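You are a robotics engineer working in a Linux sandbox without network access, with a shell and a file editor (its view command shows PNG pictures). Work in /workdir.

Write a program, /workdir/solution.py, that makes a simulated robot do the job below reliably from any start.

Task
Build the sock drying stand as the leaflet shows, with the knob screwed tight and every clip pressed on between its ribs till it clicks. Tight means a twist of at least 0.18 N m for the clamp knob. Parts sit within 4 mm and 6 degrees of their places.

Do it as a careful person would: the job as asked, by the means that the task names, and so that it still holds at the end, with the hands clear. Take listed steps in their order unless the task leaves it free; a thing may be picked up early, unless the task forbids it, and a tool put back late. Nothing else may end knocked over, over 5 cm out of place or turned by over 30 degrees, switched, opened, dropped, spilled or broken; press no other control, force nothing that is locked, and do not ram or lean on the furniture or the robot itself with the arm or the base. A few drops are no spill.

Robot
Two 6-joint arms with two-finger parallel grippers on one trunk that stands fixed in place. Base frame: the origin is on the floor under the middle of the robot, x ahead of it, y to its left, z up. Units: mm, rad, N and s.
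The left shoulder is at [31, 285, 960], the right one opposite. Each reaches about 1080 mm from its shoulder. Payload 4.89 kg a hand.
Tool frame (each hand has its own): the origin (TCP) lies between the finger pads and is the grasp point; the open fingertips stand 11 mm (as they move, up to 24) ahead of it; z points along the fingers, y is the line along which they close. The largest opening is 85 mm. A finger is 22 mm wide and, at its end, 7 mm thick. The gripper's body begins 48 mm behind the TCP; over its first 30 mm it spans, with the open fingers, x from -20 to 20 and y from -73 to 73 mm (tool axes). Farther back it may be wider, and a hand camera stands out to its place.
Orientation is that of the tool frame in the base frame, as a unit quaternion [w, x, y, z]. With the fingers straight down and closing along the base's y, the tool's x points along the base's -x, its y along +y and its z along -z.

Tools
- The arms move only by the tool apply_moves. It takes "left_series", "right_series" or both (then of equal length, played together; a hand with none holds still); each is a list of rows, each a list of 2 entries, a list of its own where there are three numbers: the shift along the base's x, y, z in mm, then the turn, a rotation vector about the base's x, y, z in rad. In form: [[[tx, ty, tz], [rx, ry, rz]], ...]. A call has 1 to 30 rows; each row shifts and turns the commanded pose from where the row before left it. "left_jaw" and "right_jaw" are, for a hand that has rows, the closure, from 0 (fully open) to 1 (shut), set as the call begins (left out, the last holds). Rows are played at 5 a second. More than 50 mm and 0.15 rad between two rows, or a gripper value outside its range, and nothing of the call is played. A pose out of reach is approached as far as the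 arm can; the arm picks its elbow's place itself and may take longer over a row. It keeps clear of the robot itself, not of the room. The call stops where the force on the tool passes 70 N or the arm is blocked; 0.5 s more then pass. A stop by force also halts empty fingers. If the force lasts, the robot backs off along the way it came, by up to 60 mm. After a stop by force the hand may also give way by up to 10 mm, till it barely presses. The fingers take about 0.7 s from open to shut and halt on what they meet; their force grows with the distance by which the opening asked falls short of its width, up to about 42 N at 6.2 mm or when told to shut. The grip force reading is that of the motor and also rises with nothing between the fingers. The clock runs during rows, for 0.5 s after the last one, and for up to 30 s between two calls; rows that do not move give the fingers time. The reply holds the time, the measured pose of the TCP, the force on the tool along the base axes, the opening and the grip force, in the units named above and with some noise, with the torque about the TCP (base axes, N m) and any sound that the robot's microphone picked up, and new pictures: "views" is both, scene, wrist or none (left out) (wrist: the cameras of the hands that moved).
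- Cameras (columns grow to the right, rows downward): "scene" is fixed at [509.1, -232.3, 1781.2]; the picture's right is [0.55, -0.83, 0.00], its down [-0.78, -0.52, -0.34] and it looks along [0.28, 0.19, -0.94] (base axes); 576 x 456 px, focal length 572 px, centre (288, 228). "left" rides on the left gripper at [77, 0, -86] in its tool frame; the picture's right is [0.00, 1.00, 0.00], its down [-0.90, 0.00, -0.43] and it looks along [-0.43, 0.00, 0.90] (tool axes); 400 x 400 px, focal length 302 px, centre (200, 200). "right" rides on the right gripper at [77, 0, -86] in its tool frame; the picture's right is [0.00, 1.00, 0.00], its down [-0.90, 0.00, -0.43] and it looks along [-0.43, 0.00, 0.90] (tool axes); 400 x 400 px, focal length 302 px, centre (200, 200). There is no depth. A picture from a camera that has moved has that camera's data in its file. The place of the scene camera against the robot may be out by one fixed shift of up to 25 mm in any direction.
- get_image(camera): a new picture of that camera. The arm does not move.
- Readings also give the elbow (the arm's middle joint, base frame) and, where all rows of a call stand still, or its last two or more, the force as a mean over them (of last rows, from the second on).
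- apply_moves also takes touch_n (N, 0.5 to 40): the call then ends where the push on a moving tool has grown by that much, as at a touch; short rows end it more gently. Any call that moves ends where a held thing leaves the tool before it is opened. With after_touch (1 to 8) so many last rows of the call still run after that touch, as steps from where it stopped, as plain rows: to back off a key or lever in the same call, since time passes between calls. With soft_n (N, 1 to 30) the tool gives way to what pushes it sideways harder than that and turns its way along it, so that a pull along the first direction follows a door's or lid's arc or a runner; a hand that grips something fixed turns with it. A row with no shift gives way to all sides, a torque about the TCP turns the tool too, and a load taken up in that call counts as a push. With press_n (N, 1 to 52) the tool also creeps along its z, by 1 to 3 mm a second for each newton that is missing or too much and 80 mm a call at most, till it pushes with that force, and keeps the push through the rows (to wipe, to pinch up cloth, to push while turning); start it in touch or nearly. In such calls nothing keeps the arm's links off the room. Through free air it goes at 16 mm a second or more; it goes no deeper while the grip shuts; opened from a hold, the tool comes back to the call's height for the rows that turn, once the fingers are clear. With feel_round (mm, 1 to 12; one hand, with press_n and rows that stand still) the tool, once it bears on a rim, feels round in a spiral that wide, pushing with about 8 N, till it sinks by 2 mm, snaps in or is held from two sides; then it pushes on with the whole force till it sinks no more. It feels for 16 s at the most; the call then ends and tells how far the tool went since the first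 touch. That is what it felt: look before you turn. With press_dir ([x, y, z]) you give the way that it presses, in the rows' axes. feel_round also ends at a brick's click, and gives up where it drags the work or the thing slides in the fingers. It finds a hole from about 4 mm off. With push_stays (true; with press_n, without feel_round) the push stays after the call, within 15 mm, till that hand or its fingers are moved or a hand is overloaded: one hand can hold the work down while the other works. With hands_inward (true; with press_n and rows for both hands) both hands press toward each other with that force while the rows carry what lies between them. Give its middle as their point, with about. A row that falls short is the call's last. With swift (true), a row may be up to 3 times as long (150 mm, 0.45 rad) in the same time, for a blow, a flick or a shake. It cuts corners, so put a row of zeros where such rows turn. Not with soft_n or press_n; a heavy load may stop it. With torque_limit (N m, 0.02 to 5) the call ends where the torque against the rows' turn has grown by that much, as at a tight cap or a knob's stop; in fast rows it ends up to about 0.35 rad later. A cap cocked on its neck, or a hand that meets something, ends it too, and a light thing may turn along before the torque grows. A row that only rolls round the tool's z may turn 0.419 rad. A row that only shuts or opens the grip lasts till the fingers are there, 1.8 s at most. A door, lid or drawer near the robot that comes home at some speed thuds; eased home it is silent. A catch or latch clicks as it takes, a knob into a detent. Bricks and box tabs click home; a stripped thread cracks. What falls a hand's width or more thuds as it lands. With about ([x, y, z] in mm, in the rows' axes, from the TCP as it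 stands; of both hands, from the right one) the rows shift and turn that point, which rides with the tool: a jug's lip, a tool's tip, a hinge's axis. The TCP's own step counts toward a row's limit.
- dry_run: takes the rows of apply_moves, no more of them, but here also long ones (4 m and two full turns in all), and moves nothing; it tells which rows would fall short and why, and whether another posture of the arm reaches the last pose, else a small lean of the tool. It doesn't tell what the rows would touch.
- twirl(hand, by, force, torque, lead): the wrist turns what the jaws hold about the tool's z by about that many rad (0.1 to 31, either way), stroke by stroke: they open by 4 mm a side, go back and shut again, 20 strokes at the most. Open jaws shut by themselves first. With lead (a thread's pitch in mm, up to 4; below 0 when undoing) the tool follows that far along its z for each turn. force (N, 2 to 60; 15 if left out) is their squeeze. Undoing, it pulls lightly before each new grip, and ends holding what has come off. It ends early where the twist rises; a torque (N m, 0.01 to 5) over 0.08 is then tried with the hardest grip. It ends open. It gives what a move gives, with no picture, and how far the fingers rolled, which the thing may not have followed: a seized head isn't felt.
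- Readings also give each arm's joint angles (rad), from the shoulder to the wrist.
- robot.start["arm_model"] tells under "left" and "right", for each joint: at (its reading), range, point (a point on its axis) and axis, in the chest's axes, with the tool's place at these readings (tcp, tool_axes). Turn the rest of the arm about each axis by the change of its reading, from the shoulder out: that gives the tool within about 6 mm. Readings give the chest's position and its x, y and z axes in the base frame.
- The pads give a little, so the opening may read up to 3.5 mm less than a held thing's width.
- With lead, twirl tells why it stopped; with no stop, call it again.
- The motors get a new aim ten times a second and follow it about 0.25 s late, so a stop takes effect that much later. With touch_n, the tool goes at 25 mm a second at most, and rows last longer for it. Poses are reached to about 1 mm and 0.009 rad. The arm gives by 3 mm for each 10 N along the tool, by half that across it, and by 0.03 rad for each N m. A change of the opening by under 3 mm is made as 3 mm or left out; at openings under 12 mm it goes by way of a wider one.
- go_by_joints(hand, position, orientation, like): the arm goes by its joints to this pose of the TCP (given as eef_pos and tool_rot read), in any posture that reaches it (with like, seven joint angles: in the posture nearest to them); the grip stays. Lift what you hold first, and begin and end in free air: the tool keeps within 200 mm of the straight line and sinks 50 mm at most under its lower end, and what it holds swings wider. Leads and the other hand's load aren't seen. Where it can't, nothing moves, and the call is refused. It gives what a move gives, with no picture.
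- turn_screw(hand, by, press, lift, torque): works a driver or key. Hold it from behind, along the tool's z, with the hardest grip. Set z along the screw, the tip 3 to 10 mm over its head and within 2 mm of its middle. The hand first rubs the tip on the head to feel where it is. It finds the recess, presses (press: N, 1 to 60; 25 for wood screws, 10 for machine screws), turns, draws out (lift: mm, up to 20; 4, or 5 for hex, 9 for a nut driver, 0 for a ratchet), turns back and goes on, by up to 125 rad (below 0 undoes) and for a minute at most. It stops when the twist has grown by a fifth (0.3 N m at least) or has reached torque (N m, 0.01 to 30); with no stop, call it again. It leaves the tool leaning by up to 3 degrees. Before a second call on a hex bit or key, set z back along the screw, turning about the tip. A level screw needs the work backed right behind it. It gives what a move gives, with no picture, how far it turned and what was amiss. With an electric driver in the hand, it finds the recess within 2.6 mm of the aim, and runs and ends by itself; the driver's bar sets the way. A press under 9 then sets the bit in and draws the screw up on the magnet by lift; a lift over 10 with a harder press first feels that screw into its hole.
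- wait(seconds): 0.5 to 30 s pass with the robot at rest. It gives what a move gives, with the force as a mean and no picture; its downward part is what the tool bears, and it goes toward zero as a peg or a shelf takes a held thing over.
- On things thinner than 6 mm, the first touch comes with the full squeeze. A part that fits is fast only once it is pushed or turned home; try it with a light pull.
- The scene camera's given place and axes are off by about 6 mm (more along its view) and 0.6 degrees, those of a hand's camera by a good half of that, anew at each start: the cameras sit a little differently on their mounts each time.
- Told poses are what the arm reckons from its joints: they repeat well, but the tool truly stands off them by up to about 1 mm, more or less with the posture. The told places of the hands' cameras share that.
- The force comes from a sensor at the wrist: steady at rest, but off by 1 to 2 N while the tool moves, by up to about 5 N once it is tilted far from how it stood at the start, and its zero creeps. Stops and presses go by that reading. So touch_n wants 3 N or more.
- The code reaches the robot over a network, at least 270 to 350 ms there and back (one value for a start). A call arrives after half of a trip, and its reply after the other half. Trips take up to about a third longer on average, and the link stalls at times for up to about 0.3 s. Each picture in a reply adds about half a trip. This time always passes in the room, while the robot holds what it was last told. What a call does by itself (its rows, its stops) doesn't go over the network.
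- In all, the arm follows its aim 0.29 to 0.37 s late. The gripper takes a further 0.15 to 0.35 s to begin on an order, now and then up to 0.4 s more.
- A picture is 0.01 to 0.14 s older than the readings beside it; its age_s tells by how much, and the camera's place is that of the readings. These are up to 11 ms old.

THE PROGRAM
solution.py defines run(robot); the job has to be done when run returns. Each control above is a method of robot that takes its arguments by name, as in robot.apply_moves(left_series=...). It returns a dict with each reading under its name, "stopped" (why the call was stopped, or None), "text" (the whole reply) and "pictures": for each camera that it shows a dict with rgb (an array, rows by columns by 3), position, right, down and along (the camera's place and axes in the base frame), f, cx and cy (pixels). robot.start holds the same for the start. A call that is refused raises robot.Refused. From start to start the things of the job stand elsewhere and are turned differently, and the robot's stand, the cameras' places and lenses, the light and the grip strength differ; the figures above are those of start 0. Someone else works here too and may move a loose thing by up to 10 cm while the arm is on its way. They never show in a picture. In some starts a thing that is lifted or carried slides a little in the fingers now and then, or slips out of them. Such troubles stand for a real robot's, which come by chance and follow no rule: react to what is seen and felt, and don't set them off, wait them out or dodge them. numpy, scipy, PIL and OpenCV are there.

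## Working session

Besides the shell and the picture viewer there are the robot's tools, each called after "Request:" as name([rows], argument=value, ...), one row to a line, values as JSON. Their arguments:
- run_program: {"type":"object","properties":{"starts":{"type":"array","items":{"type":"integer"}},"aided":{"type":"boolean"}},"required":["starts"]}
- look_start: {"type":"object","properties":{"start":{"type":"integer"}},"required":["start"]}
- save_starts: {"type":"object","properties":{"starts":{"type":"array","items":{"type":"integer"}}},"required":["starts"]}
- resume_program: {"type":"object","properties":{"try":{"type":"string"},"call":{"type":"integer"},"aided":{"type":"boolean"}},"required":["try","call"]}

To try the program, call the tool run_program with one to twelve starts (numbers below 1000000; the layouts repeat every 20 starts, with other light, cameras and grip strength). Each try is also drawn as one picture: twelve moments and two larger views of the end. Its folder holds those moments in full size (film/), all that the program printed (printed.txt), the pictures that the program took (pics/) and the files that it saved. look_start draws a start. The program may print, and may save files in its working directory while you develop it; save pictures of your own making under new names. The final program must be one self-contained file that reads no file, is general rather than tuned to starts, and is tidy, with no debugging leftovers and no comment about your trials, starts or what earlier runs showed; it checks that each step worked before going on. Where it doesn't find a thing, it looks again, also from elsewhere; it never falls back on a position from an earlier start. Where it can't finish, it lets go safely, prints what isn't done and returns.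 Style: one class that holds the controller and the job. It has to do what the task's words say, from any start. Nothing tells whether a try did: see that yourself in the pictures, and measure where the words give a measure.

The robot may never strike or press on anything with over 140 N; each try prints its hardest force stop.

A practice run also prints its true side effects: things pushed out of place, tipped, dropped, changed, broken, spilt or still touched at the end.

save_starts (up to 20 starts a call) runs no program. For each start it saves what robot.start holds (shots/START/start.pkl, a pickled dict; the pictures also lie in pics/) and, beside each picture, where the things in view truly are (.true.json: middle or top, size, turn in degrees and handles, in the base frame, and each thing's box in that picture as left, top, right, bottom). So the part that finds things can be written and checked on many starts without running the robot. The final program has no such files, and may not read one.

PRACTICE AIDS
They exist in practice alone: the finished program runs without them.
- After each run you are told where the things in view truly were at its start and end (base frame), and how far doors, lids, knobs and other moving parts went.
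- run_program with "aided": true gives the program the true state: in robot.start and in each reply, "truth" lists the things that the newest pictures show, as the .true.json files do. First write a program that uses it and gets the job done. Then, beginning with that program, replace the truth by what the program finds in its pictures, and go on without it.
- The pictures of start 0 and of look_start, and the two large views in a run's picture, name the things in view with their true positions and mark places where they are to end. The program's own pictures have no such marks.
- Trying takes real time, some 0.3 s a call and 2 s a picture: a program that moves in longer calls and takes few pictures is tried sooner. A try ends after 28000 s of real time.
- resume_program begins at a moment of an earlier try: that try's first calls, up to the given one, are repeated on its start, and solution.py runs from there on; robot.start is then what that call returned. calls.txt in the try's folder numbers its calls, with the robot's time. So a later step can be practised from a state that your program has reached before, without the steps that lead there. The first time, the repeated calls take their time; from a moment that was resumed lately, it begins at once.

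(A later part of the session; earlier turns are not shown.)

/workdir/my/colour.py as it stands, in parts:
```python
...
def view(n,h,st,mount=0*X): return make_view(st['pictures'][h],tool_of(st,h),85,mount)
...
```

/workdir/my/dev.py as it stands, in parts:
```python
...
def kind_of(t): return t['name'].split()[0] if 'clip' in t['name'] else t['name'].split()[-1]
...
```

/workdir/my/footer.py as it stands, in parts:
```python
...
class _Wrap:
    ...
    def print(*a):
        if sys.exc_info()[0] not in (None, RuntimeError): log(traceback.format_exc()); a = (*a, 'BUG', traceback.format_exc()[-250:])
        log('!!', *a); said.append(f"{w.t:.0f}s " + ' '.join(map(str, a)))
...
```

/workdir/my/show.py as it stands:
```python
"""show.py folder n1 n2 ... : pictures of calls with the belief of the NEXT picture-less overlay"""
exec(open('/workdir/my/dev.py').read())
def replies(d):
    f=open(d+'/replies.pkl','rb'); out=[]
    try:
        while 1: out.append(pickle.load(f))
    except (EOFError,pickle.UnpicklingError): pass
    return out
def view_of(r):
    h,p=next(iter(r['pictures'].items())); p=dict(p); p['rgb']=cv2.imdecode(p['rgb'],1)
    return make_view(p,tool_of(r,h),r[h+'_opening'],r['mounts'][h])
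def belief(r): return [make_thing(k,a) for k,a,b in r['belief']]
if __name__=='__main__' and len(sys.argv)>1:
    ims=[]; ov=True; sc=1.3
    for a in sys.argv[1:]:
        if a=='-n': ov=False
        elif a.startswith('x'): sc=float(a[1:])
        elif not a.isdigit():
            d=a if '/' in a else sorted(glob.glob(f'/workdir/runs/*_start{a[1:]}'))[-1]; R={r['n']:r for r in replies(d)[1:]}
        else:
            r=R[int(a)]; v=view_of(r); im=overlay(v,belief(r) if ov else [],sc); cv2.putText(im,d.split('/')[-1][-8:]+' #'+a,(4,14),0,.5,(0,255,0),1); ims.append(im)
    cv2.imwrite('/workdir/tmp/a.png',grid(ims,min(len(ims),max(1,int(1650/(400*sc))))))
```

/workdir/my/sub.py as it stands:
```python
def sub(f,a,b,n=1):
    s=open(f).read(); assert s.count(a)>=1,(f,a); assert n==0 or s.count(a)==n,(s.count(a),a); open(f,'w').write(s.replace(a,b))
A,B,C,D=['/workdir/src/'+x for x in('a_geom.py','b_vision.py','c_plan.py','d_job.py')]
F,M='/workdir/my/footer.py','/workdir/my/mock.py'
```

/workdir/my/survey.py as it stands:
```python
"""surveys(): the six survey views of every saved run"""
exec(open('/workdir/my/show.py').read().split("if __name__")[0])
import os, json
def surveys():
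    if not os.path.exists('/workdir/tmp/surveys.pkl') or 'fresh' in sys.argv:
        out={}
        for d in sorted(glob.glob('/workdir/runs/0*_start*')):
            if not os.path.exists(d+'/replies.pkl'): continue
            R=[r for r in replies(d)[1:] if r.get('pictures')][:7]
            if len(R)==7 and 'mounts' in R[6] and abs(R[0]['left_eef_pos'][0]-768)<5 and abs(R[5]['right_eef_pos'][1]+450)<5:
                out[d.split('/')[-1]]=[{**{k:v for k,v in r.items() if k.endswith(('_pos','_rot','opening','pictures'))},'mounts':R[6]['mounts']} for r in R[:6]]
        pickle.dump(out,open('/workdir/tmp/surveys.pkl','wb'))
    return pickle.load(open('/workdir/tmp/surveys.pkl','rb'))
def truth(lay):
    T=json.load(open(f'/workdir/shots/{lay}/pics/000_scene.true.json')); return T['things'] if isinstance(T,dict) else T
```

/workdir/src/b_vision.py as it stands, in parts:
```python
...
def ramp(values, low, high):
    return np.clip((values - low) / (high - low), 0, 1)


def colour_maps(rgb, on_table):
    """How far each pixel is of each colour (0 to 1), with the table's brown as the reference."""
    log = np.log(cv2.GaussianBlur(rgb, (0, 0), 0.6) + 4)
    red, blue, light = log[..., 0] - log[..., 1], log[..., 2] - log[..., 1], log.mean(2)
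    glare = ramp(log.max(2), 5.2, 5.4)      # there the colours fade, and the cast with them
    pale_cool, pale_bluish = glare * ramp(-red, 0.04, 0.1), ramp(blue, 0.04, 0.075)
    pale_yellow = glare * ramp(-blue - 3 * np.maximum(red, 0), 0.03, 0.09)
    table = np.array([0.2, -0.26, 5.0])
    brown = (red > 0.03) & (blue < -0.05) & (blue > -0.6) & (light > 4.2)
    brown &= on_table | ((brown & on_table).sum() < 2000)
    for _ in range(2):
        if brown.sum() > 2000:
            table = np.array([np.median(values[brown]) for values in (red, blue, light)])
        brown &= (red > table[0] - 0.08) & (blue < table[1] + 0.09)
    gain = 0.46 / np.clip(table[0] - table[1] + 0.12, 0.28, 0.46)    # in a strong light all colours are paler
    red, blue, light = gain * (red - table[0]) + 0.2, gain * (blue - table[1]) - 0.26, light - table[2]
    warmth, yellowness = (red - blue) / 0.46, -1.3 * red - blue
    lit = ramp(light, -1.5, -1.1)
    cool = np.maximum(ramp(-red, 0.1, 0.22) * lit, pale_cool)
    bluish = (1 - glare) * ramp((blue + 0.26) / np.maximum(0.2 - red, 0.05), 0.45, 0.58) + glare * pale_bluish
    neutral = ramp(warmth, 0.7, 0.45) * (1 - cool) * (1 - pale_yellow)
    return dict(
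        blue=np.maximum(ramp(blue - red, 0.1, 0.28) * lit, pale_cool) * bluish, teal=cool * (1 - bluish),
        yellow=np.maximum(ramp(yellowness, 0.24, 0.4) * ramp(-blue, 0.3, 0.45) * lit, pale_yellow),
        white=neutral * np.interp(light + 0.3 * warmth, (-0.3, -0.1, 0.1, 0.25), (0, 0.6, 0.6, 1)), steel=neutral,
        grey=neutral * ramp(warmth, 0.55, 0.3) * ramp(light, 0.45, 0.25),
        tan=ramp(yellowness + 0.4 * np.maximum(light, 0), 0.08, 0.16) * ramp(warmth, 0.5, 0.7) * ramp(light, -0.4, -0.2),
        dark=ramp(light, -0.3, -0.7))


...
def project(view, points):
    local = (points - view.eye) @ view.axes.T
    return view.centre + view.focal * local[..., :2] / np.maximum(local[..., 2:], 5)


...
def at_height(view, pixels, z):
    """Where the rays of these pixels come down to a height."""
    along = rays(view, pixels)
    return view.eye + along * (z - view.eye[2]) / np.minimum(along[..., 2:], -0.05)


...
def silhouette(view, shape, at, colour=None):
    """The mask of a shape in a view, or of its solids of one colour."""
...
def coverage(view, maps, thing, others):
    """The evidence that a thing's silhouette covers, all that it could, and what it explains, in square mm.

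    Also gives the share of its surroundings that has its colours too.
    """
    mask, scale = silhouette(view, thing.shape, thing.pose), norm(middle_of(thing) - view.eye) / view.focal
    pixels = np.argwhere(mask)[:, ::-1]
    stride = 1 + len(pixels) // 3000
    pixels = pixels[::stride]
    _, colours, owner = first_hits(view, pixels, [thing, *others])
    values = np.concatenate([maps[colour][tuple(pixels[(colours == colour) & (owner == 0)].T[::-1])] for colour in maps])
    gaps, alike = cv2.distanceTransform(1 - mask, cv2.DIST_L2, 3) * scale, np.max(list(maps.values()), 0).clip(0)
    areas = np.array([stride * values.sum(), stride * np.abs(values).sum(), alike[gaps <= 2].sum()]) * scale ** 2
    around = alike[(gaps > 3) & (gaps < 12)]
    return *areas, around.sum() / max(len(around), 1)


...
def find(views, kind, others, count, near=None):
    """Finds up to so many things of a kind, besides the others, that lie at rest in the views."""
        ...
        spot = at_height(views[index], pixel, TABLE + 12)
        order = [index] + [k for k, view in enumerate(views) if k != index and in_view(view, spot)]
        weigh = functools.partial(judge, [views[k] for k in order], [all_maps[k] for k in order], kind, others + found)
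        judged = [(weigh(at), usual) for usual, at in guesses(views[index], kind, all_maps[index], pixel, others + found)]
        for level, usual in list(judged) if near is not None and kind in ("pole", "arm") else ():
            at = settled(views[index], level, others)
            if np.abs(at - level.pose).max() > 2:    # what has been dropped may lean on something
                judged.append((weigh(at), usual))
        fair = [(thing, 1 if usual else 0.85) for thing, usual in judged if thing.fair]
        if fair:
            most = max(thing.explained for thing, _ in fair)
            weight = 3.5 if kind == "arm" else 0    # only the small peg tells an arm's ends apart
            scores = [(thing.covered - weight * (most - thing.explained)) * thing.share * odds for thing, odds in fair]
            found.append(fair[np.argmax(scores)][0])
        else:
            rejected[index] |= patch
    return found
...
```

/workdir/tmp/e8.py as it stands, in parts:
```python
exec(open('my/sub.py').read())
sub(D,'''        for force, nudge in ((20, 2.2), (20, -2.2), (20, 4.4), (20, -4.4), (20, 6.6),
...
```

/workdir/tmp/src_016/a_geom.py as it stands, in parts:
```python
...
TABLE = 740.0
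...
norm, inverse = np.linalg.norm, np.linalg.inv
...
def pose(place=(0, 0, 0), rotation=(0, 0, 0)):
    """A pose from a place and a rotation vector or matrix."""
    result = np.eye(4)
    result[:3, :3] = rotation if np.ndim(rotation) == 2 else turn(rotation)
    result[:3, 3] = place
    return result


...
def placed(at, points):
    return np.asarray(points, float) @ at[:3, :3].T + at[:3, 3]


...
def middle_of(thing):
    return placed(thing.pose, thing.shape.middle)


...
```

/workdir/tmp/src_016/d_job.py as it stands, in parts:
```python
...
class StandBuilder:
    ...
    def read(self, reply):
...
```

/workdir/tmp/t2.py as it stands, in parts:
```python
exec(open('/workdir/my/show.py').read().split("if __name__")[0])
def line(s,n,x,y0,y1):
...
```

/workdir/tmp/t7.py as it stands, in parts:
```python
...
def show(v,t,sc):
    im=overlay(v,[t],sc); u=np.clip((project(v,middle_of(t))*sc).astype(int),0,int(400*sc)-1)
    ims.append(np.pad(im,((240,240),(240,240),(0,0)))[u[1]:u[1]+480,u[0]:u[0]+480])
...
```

```bash
cd /workdir; export OPENBLAS_NUM_THREADS=1; python3 - <<'E'
exec(open('my/sub.py').read())
sub(B,'''    return dict(
        blue=''','''    lighter = light + 0.3 * warmth
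    return dict(
        blue=''')
sub(B,'''np.interp(light + 0.3 * warmth, (-0.3, -0.1, 0.1, 0.25), (0, 0.6, 0.6, 1)), steel''','''(0.6 * ramp(lighter, -0.3, -0.1) + 0.4 * ramp(lighter, 0.1, 0.25)), steel''')
E
python3 my/score.py 010,016 find 2>&1| tail -8 | cut -c1-300;  python3 my/stest.py 2>&1 | tail -26 | cut -c1-200; cat my/stest.py
```

```text
arm Counter({'ok': 55, 'wrong': 35}) ['300#111w', '300#113w', '300#115w', '313#105w', '313#107w', '313#123w', '315#61w', '315#67w', '315#73w', '315#79w', '315#85w', '315#91w', '315#106w', '315#112w', '315#118w', '315#124w']
blue Counter({'ok': 73, 'none': 2}) ['112#5n', '112#147n']
foot Counter({'ok': 38, 'none': 3}) ['114#180n', '114#182n', '114#185n']
hub Counter({'ok': 13}) []
knob Counter({'ok': 22, 'wrong': 1}) ['112#5w']
pole Counter({'ok': 18}) []
yellow Counter({'ok': 19}) []
009_start100 lay0 n18 area [ 648. -463.] [1107.  420.] batten[np.float64(361.0)] worst3.4 minshare0.74 6s MISS arm [998.0, 355.0, 749.0] d17
009_start101 lay1 n18 area [ 634. -493.] [1135.  453.] batten[np.float64(356.0)] worst7.4 minshare0.71 8s 
009_start104 lay4 n18 area [ 630. -419.] [1134.  498.] batten[np.float64(458.0)] worst2.6 minshare0.85 7s 
009_start108 lay8 n18 area [ 640. -494.] [1067.  486.] batten[np.float64(329.0)] worst3.9 minshare0.72 7s 
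009_start110 lay10 n18 area [ 626. -389.] [1027.  524.] batten[np.float64(468.0)] worst3.0 minshare0.72 9s 
009_start111 lay11 n18 area [ 650. -505.] [1059.  374.] batten[np.float64(318.0)] worst3.7 minshare0.74 7s 
009_start113 lay13 n18 area [ 625. -412.] [1055.  562.] batten[np.float64(363.0)] worst2.4 minshare0.72 8s 
009_start115 lay15 n18 area [ 660. -488.] [1048.  394.] batten[np.float64(370.0)] worst3.3 minshare0.65 7s 
009_start116 lay16 n18 area [ 622. -450.] [1021.  539.] batten[np.float64(414.0)] worst3.6 minshare0.66 7s 
009_start117 lay17 n18 area [ 632. -269.] [1049.  622.] batten[np.float64(606.0)] worst3.8 minshare0.67 6s 
009_start118 lay18 n18 area [ 633. -443.] [1046.  490.] batten[np.float64(431.0)] worst3.9 minshare0.59 7s 
009_start119 lay19 n18 area [ 628. -427.] [1071.  543.] batten[np.float64(417.0)] worst3.5 minshare0.65 6s 
010_start102 lay2 n18 area [ 623. -383.] [1061.  487.] batten[np.float64(427.0)] worst2.7 minshare0.79 6s 
010_start103 lay3 n18 area [ 682. -492.] [1050.  525.] batten[np.float64(466.0)] worst3.4 minshare0.73 7s 
010_start105 lay5 n18 area [ 611. -487.] [1033.  431.] batten[np.float64(380.0)] worst2.4 minshare0.73 8s 
010_start106 lay6 n18 area [ 623. -428.] [1062.  496.] batten[np.float64(438.0)] worst2.1 minshare0.60 10s MISS arm [917.0, 277.0, 746.0] d63
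010_start107 lay7 n18 area [ 622. -441.] [1065.  502.] batten[np.float64(484.0)] worst4.3 minshare0.75 10s 
010_start109 lay9 n18 area [ 644. -293.] [1009.  589.] batten[np.float64(514.0)] worst2.8 minshare0.74 5s 
010_start110 lay10 n18 area [ 626. -389.] [1028.  524.] batten[np.float64(468.0)] worst2.2 minshare0.76 12s 
010_start112 lay12 n18 area [ 593. -416.] [1024.  523.] batten[np.float64(416.0)] worst3.4 minshare0.63 11s 
010_start114 lay14 n18 area [ 634. -405.] [1167.  543.] batten[np.float64(455.0)] worst3.2 minshare0.84 8s 
010_start117 lay17 n18 area [ 632. -269.] [1049.  621.] batten[np.float64(605.0)] worst3.6 minshare0.69 7s 
010_start118 lay18 n18 area [ 633. -443.] [1046.  491.] batten[np.float64(431.0)] worst3.9 minshare0.61 7s 
010_start119 lay19 n18 area [ 628. -427.] [1071.  543.] batten[np.float64(416.0)] worst3.6 minshare0.54 6s 
"""stest.py [names]: the survey's finds on all saved surveys against the truth"""
exec(open('/workdir/my/survey.py').read())
from multiprocessing import Pool
S=surveys()
def views_of(R):
    out=[]
    for r in R:
        h,p=next(iter(r['pictures'].items())); p={**p,'rgb':cv2.imdecode(p['rgb'],1)}
        out.append(make_view(p,tool_of(r,h),r[h+'_opening'],np.array(r['mounts'][h],float)))
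    return out
def one(name):
    t0=time.time(); views=views_of(S[name]); lay=int(name.split('start')[1])%20
    things=list(filter(None,[find_leaflet(views)]))
    for kind,count in COUNTS.items(): things+=find(views,kind,things,count)
    T=truth(lay); out=[]; worst=0
    for t in T:
        k=kind_of(t)
        if k not in COUNTS: continue
        c=[(apart(middle_of(x) if k!='arm' else placed(x.pose,(62,0,-1.5)),t['centre']),x) for x in things if x.kind==k]
        d,x=min(c,key=lambda p:p[0],default=(999,None))
        if d>8: out.append(f"MISS {k} {t['centre']} d{d:.0f}")
        else:
            worst=max(worst,d)
            if k in('arm','pole'):
                dy=(np.degrees(np.arctan2(x.pose[1,0],x.pose[0,0]))-t['yaw']+180)%360-180
                if k=='arm' and abs(dy)>15: out.append(f"YAW {k} {t['centre']} {dy:.0f}")
    C=np.vstack([placed(x.pose,x.shape.corners) for x in things if x.kind in COUNTS])
    B=[placed(x.pose,x.shape.corners)[:,1].max().round() for x in things if x.kind=='batten']
    sh=min(x.share for x in things if x.kind in COUNTS)
    return f"{name} lay{lay} n{len(things)} area {C[:,:2].min(0).round()} {C[:,:2].max(0).round()} batten{B} worst{worst:.1f} minshare{sh:.2f} {time.time()-t0:.0f}s "+'; '.join(out)
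if __name__=='__main__':
    names=[n for n in S if len(sys.argv)<2 or sys.argv[1]=='fresh' or any(n.endswith('start'+a) for a in sys.argv[1:])]
    with Pool(2) as p:
        for l in p.imap(one,names): print(l,flush=True)
```

```bash
cd /workdir; export OPENBLAS_NUM_THREADS=1; cat > my/hyp.py <<'E'
"""hyp.py START kind n[,n2..] ...: the judged hypotheses"""
exec(open('/workdir/my/show.py').read().split("if __name__")[0])
def mid(t): return middle_of(t) if t.kind!='arm' else placed(t.pose,(62,0,-1.5))
R={r['n']:r for r in replies(sorted(glob.glob(f'/workdir/runs/*_start{sys.argv[1]}'))[-1])[1:]}
kind=sys.argv[2]
_j=judge
for a in sys.argv[3:]:
    ns=list(map(int,a.split(','))); V=[view_of(R[n]) for n in ns]; r=R[ns[0]]
    T=r['truth']; T=T['things'] if isinstance(T,dict) else T
    t=min([t for t in T if kind_of(t)==kind and t['centre'][2]<830],key=lambda t:norm(project(V[0],np.array(t['centre']))-(200,150)))
    m=np.array(t['centre']); oth=[b for b in belief(r) if not(b.kind==kind and norm(mid(b)-m)<25)]
    print(a,t['centre'],t['yaw'],t['tilt']); H=[]
    def judge(*x):
        h=_j(*x); H.append(h); return h
    f=find(V,kind,oth,1,m)
    for h in sorted(H,key=lambda h:-h.covered*h.share)[:6]:
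        print('  ','*' if f and h is f[0] else ' ',(mid(h)-m).round(),'yaw %.0f tilt %.0f'%(np.degrees(np.arctan2(h.pose[1,0],h.pose[0,0])),np.degrees(np.arccos(np.clip(h.pose[2,2],-1,1)))),'cov %.0f expl %.0f share %.2f'%(h.covered,h.explained,h.share),h.fair)
E
python3 my/hyp.py 300 arm 111 113 111,110; python3 my/hyp.py 315 arm 61 67 67,61; python3 my/hyp.py 305 arm 113 115 127 113,114
```

```text
111 [998.0, 355.0, 749.0] 81.0 9
     [ 2. -1.  0.] yaw 80 tilt 9 cov 2195 expl 2323 share 0.95 True
     [7. 0. 7.] yaw 84 tilt 180 cov 2088 expl 2266 share 0.92 True
     [7. 0. 7.] yaw -96 tilt 180 cov 2074 expl 2265 share 0.91 True
     [ 6. -0.  9.] yaw 84 tilt 180 cov 2057 expl 2218 share 0.91 True
     [ 6. -0.  9.] yaw -96 tilt 180 cov 2028 expl 2218 share 0.90 True
   * [16. -1. -3.] yaw 84 tilt 90 cov 2147 expl 2438 share 0.84 True
113 [998.0, 355.0, 749.0] 81.0 9
     [ 2. -2.  0.] yaw 80 tilt 9 cov 2236 expl 2354 share 0.95 True
     [ 7. -0.  7.] yaw 84 tilt 180 cov 2118 expl 2293 share 0.94 True
     [ 7. -1.  7.] yaw -96 tilt 180 cov 2106 expl 2294 share 0.91 True
     [ 6. -1.  9.] yaw 84 tilt 180 cov 2088 expl 2243 share 0.91 True
     [ 6. -1.  9.] yaw -96 tilt 180 cov 2064 expl 2243 share 0.91 True
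     [16. -2. -3.] yaw 84 tilt 90 cov 2197 expl 2472 share 0.85 True
111,110 [998.0, 355.0, 749.0] 81.0 9
   * [ 2. -1.  0.] yaw 80 tilt 9 cov 3805 expl 4311 share 0.86 True
     [ 6. -0.  9.] yaw 84 tilt 180 cov 2539 expl 3797 share 0.51 True
     [7. 0. 7.] yaw 84 tilt 180 cov 2456 expl 3723 share 0.50 True
     [ 6. -0.  9.] yaw -96 tilt 180 cov 2347 expl 3625 share 0.51 True
     [16. -1. -3.] yaw 84 tilt 90 cov 2376 expl 3763 share 0.50 False
     [16. -1. -3.] yaw -96 tilt 90 cov 2339 expl 3734 share 0.51 True
61 [790.0, 178.0, 758.0] 1.0 180
   * [-3. -2. -9.] yaw 2 tilt 9 cov 2120 expl 2214 share 0.95 True
     [-3. -0.  1.] yaw 0 tilt 180 cov 2042 expl 2088 share 0.99 True
     [-3. -2. -9.] yaw 179 tilt 9 cov 2107 expl 2214 share 0.95 True
     [-3.  0. -2.] yaw 0 tilt 180 cov 2063 expl 2131 share 0.96 True
     [-4.  0. -2.] yaw -180 tilt 180 cov 2025 expl 2131 share 0.93 True
     [-4. -0.  0.] yaw -180 tilt 180 cov 1987 expl 2087 share 0.92 True
67 [790.0, 178.0, 758.0] 1.0 180
     [ 1. -0.  1.] yaw 1 tilt 180 cov 1762 expl 1890 share 0.98 True
     [ 1. -1. -2.] yaw 1 tilt 180 cov 1798 expl 1924 share 0.96 True
   * [ 0.  1. -9.] yaw -1 tilt 9 cov 1839 expl 2001 share 0.93 True
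     [ 1. -1. -2.] yaw -179 tilt 180 cov 1759 expl 1913 share 0.93 True
     [ 1. -0.  1.] yaw -179 tilt 180 cov 1698 expl 1876 share 0.94 True
     [ 2.  1. -9.] yaw -178 tilt 9 cov 1800 expl 1993 share 0.88 True
67,61 [790.0, 178.0, 758.0] 1.0 180
     [-3. -0.  1.] yaw 0 tilt 180 cov 3803 expl 3977 share 0.99 True
   * [-3. -2. -9.] yaw 2 tilt 9 cov 3956 expl 4215 share 0.94 True
     [-3.  0. -2.] yaw 0 tilt 180 cov 3851 expl 4051 share 0.96 True
     [-3. -2. -9.] yaw 179 tilt 9 cov 3876 expl 4204 share 0.90 True
     [-4.  0. -2.] yaw -180 tilt 180 cov 3754 expl 4044 share 0.92 True
     [-4. -0.  0.] yaw -180 tilt 180 cov 3674 expl 3966 share 0.92 True
113 [813.0, 271.0, 758.0] 13.0 180
     [-0. -3.  1.] yaw 13 tilt 180 cov 2152 expl 2192 share 0.98 True
     [-1. -2. -2.] yaw 13 tilt 180 cov 2181 expl 2237 share 0.95 True
   * [ -3.   7. -12.] yaw 13 tilt 90 cov 2176 expl 2400 share 0.90 True
     [ -3.   7. -12.] yaw -167 tilt 90 cov 2180 expl 2352 share 0.89 True
     [ 0. -1. -2.] yaw -167 tilt 180 cov 2047 expl 2189 share 0.92 True
     [ 1. -6. -9.] yaw -171 tilt 9 cov 2068 expl 2243 share 0.90 True
115 [813.0, 271.0, 758.0] 13.0 180
     [ 2. -2.  1.] yaw 13 tilt 180 cov 2014 expl 2062 share 1.00 True
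   * [ 1. -3. -9.] yaw 15 tilt 9 cov 2119 expl 2192 share 0.94 True
     [ 2. -1. -2.] yaw 13 tilt 180 cov 2018 expl 2096 share 0.97 True
     [ 3. -3. -9.] yaw -168 tilt 9 cov 2045 expl 2144 share 0.93 True
     [ 2. -1. -2.] yaw -167 tilt 180 cov 1958 expl 2050 share 0.95 True
     [  1.   7. -12.] yaw -167 tilt 90 cov 1981 expl 2184 share 0.94 True
127 [813.0, 271.0, 758.0] 13.0 180
     [-0. -3.  1.] yaw 13 tilt 180 cov 2084 expl 2123 share 0.98 True
     [-1. -2. -2.] yaw 13 tilt 180 cov 2097 expl 2166 share 0.96 True
     [-0. -5. -9.] yaw -169 tilt 9 cov 2135 expl 2236 share 0.94 True
     [ 0. -5. -9.] yaw 15 tilt 9 cov 2139 expl 2240 share 0.93 True
     [-1. -2. -2.] yaw -167 tilt 180 cov 2048 expl 2151 share 0.94 True
     [-1. -3.  0.] yaw -167 tilt 180 cov 2018 expl 2109 share 0.92 True
113,114 [813.0, 271.0, 758.0] 13.0 180
     [ 0. -1.  1.] yaw 13 tilt 180 cov 3082 expl 3806 share 0.77 True
     [ 0. -3. -2.] yaw 13 tilt 180 cov 3130 expl 3886 share 0.74 True
   * [  2. -11. -12.] yaw 13 tilt 90 cov 2893 expl 4064 share 0.65 True
     [ 0. -3. -2.] yaw -167 tilt 180 cov 2785 expl 3778 share 0.66 True
     [ -2.   5. -12.] yaw 13 tilt 90 cov 2851 expl 4024 share 0.60 True
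     [ 0. -2.  1.] yaw -166 tilt 180 cov 2717 expl 3709 share 0.63 True
```

```bash
cd /workdir; export OPENBLAS_NUM_THREADS=1; python3 - <<'E'
exec(open('my/sub.py').read())
sub(B,'''    mask, scale = silhouette(view, thing.shape, thing.pose), norm(middle_of(thing) - view.eye) / view.focal
''','''    mask = silhouette(view, thing.shape, thing.pose)
    scale = norm(at_height(view, project(view, middle_of(thing)), TABLE + 12) - view.eye) / view.focal
''')
E
python3 my/hyp.py 300 arm 111 | head -4; python3 my/hyp.py 315 arm 61 67 67,61; python3 my/hyp.py 305 arm 113 115 113,114; python3 my/score.py 010,016 find 2>&1| tail -8 | cut -c1-300;  python3 my/stest.py 2>&1 | grep -c start;  python3 my/stest.py 2>&1 | grep 'MISS\|YAW' | cut -c1-200
```

```text
111 [998.0, 355.0, 749.0] 81.0 9
   * [ 2. -1.  0.] yaw 80 tilt 9 cov 2149 expl 2274 share 0.95 True
     [7. 0. 7.] yaw 84 tilt 180 cov 2143 expl 2325 share 0.92 True
     [ 6. -0.  9.] yaw 84 tilt 180 cov 2157 expl 2327 share 0.91 True
61 [790.0, 178.0, 758.0] 1.0 180
     [-3. -0.  1.] yaw 0 tilt 180 cov 2134 expl 2182 share 0.99 True
     [-3.  0. -2.] yaw 0 tilt 180 cov 2112 expl 2182 share 0.96 True
   * [-3. -2. -9.] yaw 2 tilt 9 cov 2079 expl 2172 share 0.95 True
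     [-3. -2. -9.] yaw 179 tilt 9 cov 2066 expl 2171 share 0.95 True
     [-4.  0. -2.] yaw -180 tilt 180 cov 2073 expl 2182 share 0.93 True
     [-4. -0.  0.] yaw -180 tilt 180 cov 2077 expl 2182 share 0.92 True
67 [790.0, 178.0, 758.0] 1.0 180
     [ 1. -0.  1.] yaw 1 tilt 180 cov 1842 expl 1975 share 0.98 True
     [ 1. -1. -2.] yaw 1 tilt 180 cov 1841 expl 1970 share 0.96 True
     [ 1. -1. -2.] yaw -179 tilt 180 cov 1801 expl 1959 share 0.93 True
   * [ 0.  1. -9.] yaw -1 tilt 9 cov 1803 expl 1962 share 0.93 True
     [ 1. -0.  1.] yaw -179 tilt 180 cov 1775 expl 1961 share 0.94 True
     [ 2.  1. -9.] yaw -178 tilt 9 cov 1765 expl 1955 share 0.88 True
67,61 [790.0, 178.0, 758.0] 1.0 180
     [-3. -0.  1.] yaw 0 tilt 180 cov 3974 expl 4157 share 0.99 True
     [-3.  0. -2.] yaw 0 tilt 180 cov 3944 expl 4148 share 0.96 True
   * [-3. -2. -9.] yaw 2 tilt 9 cov 3879 expl 4133 share 0.94 True
     [-4.  0. -2.] yaw -180 tilt 180 cov 3844 expl 4140 share 0.92 True
     [-4. -0.  0.] yaw -180 tilt 180 cov 3839 expl 4145 share 0.92 True
     [-3. -2. -9.] yaw 179 tilt 9 cov 3801 expl 4123 share 0.90 True
113 [813.0, 271.0, 758.0] 13.0 180
     [-0. -3.  1.] yaw 13 tilt 180 cov 2251 expl 2293 share 0.98 True
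     [-1. -2. -2.] yaw 13 tilt 180 cov 2234 expl 2292 share 0.95 True
     [ 0. -3.  1.] yaw -167 tilt 180 cov 2099 expl 2242 share 0.92 True
     [ 0. -1. -2.] yaw -167 tilt 180 cov 2097 expl 2242 share 0.92 True
   * [ -3.   7. -12.] yaw 13 tilt 90 cov 2090 expl 2305 share 0.90 True
     [ -3.   7. -12.] yaw -167 tilt 90 cov 2094 expl 2258 share 0.89 True
115 [813.0, 271.0, 758.0] 13.0 180
     [ 2. -2.  1.] yaw 13 tilt 180 cov 2106 expl 2157 share 1.00 True
     [ 2. -1. -2.] yaw 13 tilt 180 cov 2067 expl 2147 share 0.97 True
   * [ 1. -3. -9.] yaw 15 tilt 9 cov 2077 expl 2149 share 0.94 True
     [ 2. -2.  1.] yaw -167 tilt 180 cov 2031 expl 2119 share 0.94 True
     [ 2. -1. -2.] yaw -167 tilt 180 cov 2006 expl 2100 share 0.95 True
     [ 3. -3. -9.] yaw -168 tilt 9 cov 2005 expl 2102 share 0.93 True
113,114 [813.0, 271.0, 758.0] 13.0 180
   * [ 0. -1.  1.] yaw 13 tilt 180 cov 3247 expl 4021 share 0.77 True
     [ 0. -3. -2.] yaw 13 tilt 180 cov 3219 expl 4002 share 0.74 True
     [ 0. -3. -2.] yaw -167 tilt 180 cov 2862 expl 3890 share 0.66 True
     [  2. -11. -12.] yaw 13 tilt 90 cov 2760 expl 3867 share 0.65 True
     [ 0. -2.  1.] yaw -166 tilt 180 cov 2859 expl 3918 share 0.63 True
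     [ -2.   5. -12.] yaw 13 tilt 90 cov 2724 expl 3832 share 0.60 True
arm Counter({'ok': 54, 'wrong': 36}) ['117#3w', '300#122w', '313#97w', '313#105w', '313#107w', '313#115w', '313#119w', '313#121w', '313#123w', '315#61w', '315#67w', '315#73w', '315#79w', '315#85w', '315#106w', '315#112w']
blue Counter({'ok': 73, 'none': 2}) ['112#5n', '112#147n']
foot Counter({'ok': 38, 'none': 3}) ['114#180n', '114#182n', '114#185n']
hub Counter({'ok': 13}) []
knob Counter({'ok': 22, 'wrong': 1}) ['112#5w']
pole Counter({'ok': 18}) []
yellow Counter({'ok': 19}) []
24
010_start106 lay6 n18 area [ 623. -428.] [1062.  496.] batten[np.float64(438.0)] worst7.1 minshare0.60 9s YAW arm [899.0, 400.0, 762.0] 179
```

```bash
cd /workdir; export OPENBLAS_NUM_THREADS=1; python3 - <<'E'
exec(open('my/sub.py').read())
sub(B,'''(thing, 1 if usual else 0.85) for''','''(thing, 1 if usual else 0.85 if near is None else 0.98) for''')
E
python3 my/score.py 010,016 find 2>&1| tail -8 | cut -c1-300; python3 my/hyp.py 300 arm 122 | head -5; python3 my/hyp.py 313 arm 97 105 115 119 | awk 'NR%7<=4 && NR%7>0'; python3 my/show.py s313 97 105 115 s300 122 s106 2 3 x1.3 -n
```

```text
arm Counter({'ok': 76, 'wrong': 14}) ['117#3w', '300#92w', '300#111w', '300#113w', '300#115w', '300#122w', '313#97w', '313#101w', '313#105w', '313#107w', '313#115w', '313#119w', '313#121w', '313#123w']
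blue Counter({'ok': 73, 'none': 2}) ['112#5n', '112#147n']
foot Counter({'ok': 38, 'none': 3}) ['114#180n', '114#182n', '114#185n']
hub Counter({'ok': 13}) []
knob Counter({'ok': 22, 'wrong': 1}) ['112#5w']
pole Counter({'ok': 18}) []
yellow Counter({'ok': 19}) []
122 [969.0, 341.0, 749.0] 122.0 9
     [-5.  2. 13.] yaw 122 tilt 0 cov 2032 expl 2078 share 0.97 True
     [-5.  3. 13.] yaw -58 tilt 1 cov 2014 expl 2072 share 0.97 True
   * [-5.  2. 31.] yaw -58 tilt 179 cov 2042 expl 2095 share 0.96 True
     [-3.  0.  0.] yaw 122 tilt 9 cov 1965 expl 2074 share 0.99 True
97 [869.0, 364.0, 746.0] 177.0 90
   * [-1.  7.  3.] yaw 174 tilt 9 cov 1837 expl 1982 share 0.92 True
     [-1.  1.  0.] yaw 177 tilt 90 cov 1697 expl 1993 share 0.98 True
     [2. 7. 3.] yaw -1 tilt 9 cov 1703 expl 1966 share 0.94 True
105 [869.0, 364.0, 746.0] 177.0 90
   * [ 2.  8. 12.] yaw 176 tilt 180 cov 2014 expl 2107 share 0.91 True
     [3. 9. 3.] yaw 178 tilt 9 cov 1974 expl 2078 share 0.92 True
     [-1. 11. 26.] yaw 180 tilt 166 cov 2003 expl 2120 share 0.86 True
115 [869.0, 364.0, 746.0] 177.0 90
   * [-1.  7.  3.] yaw 174 tilt 9 cov 1810 expl 1976 share 0.93 True
     [-1.  1.  0.] yaw 176 tilt 90 cov 1661 expl 1995 share 0.97 True
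     [2. 6. 3.] yaw -1 tilt 9 cov 1645 expl 1958 share 0.95 True
119 [869.0, 364.0, 746.0] 177.0 90
   * [-2.  7.  3.] yaw 173 tilt 9 cov 1834 expl 1987 share 0.93 True
     [-1.  1.  0.] yaw 177 tilt 90 cov 1663 expl 1998 share 1.00 True
     [-1.  1.  0.] yaw -3 tilt 90 cov 1632 expl 1949 share 0.98 True
```

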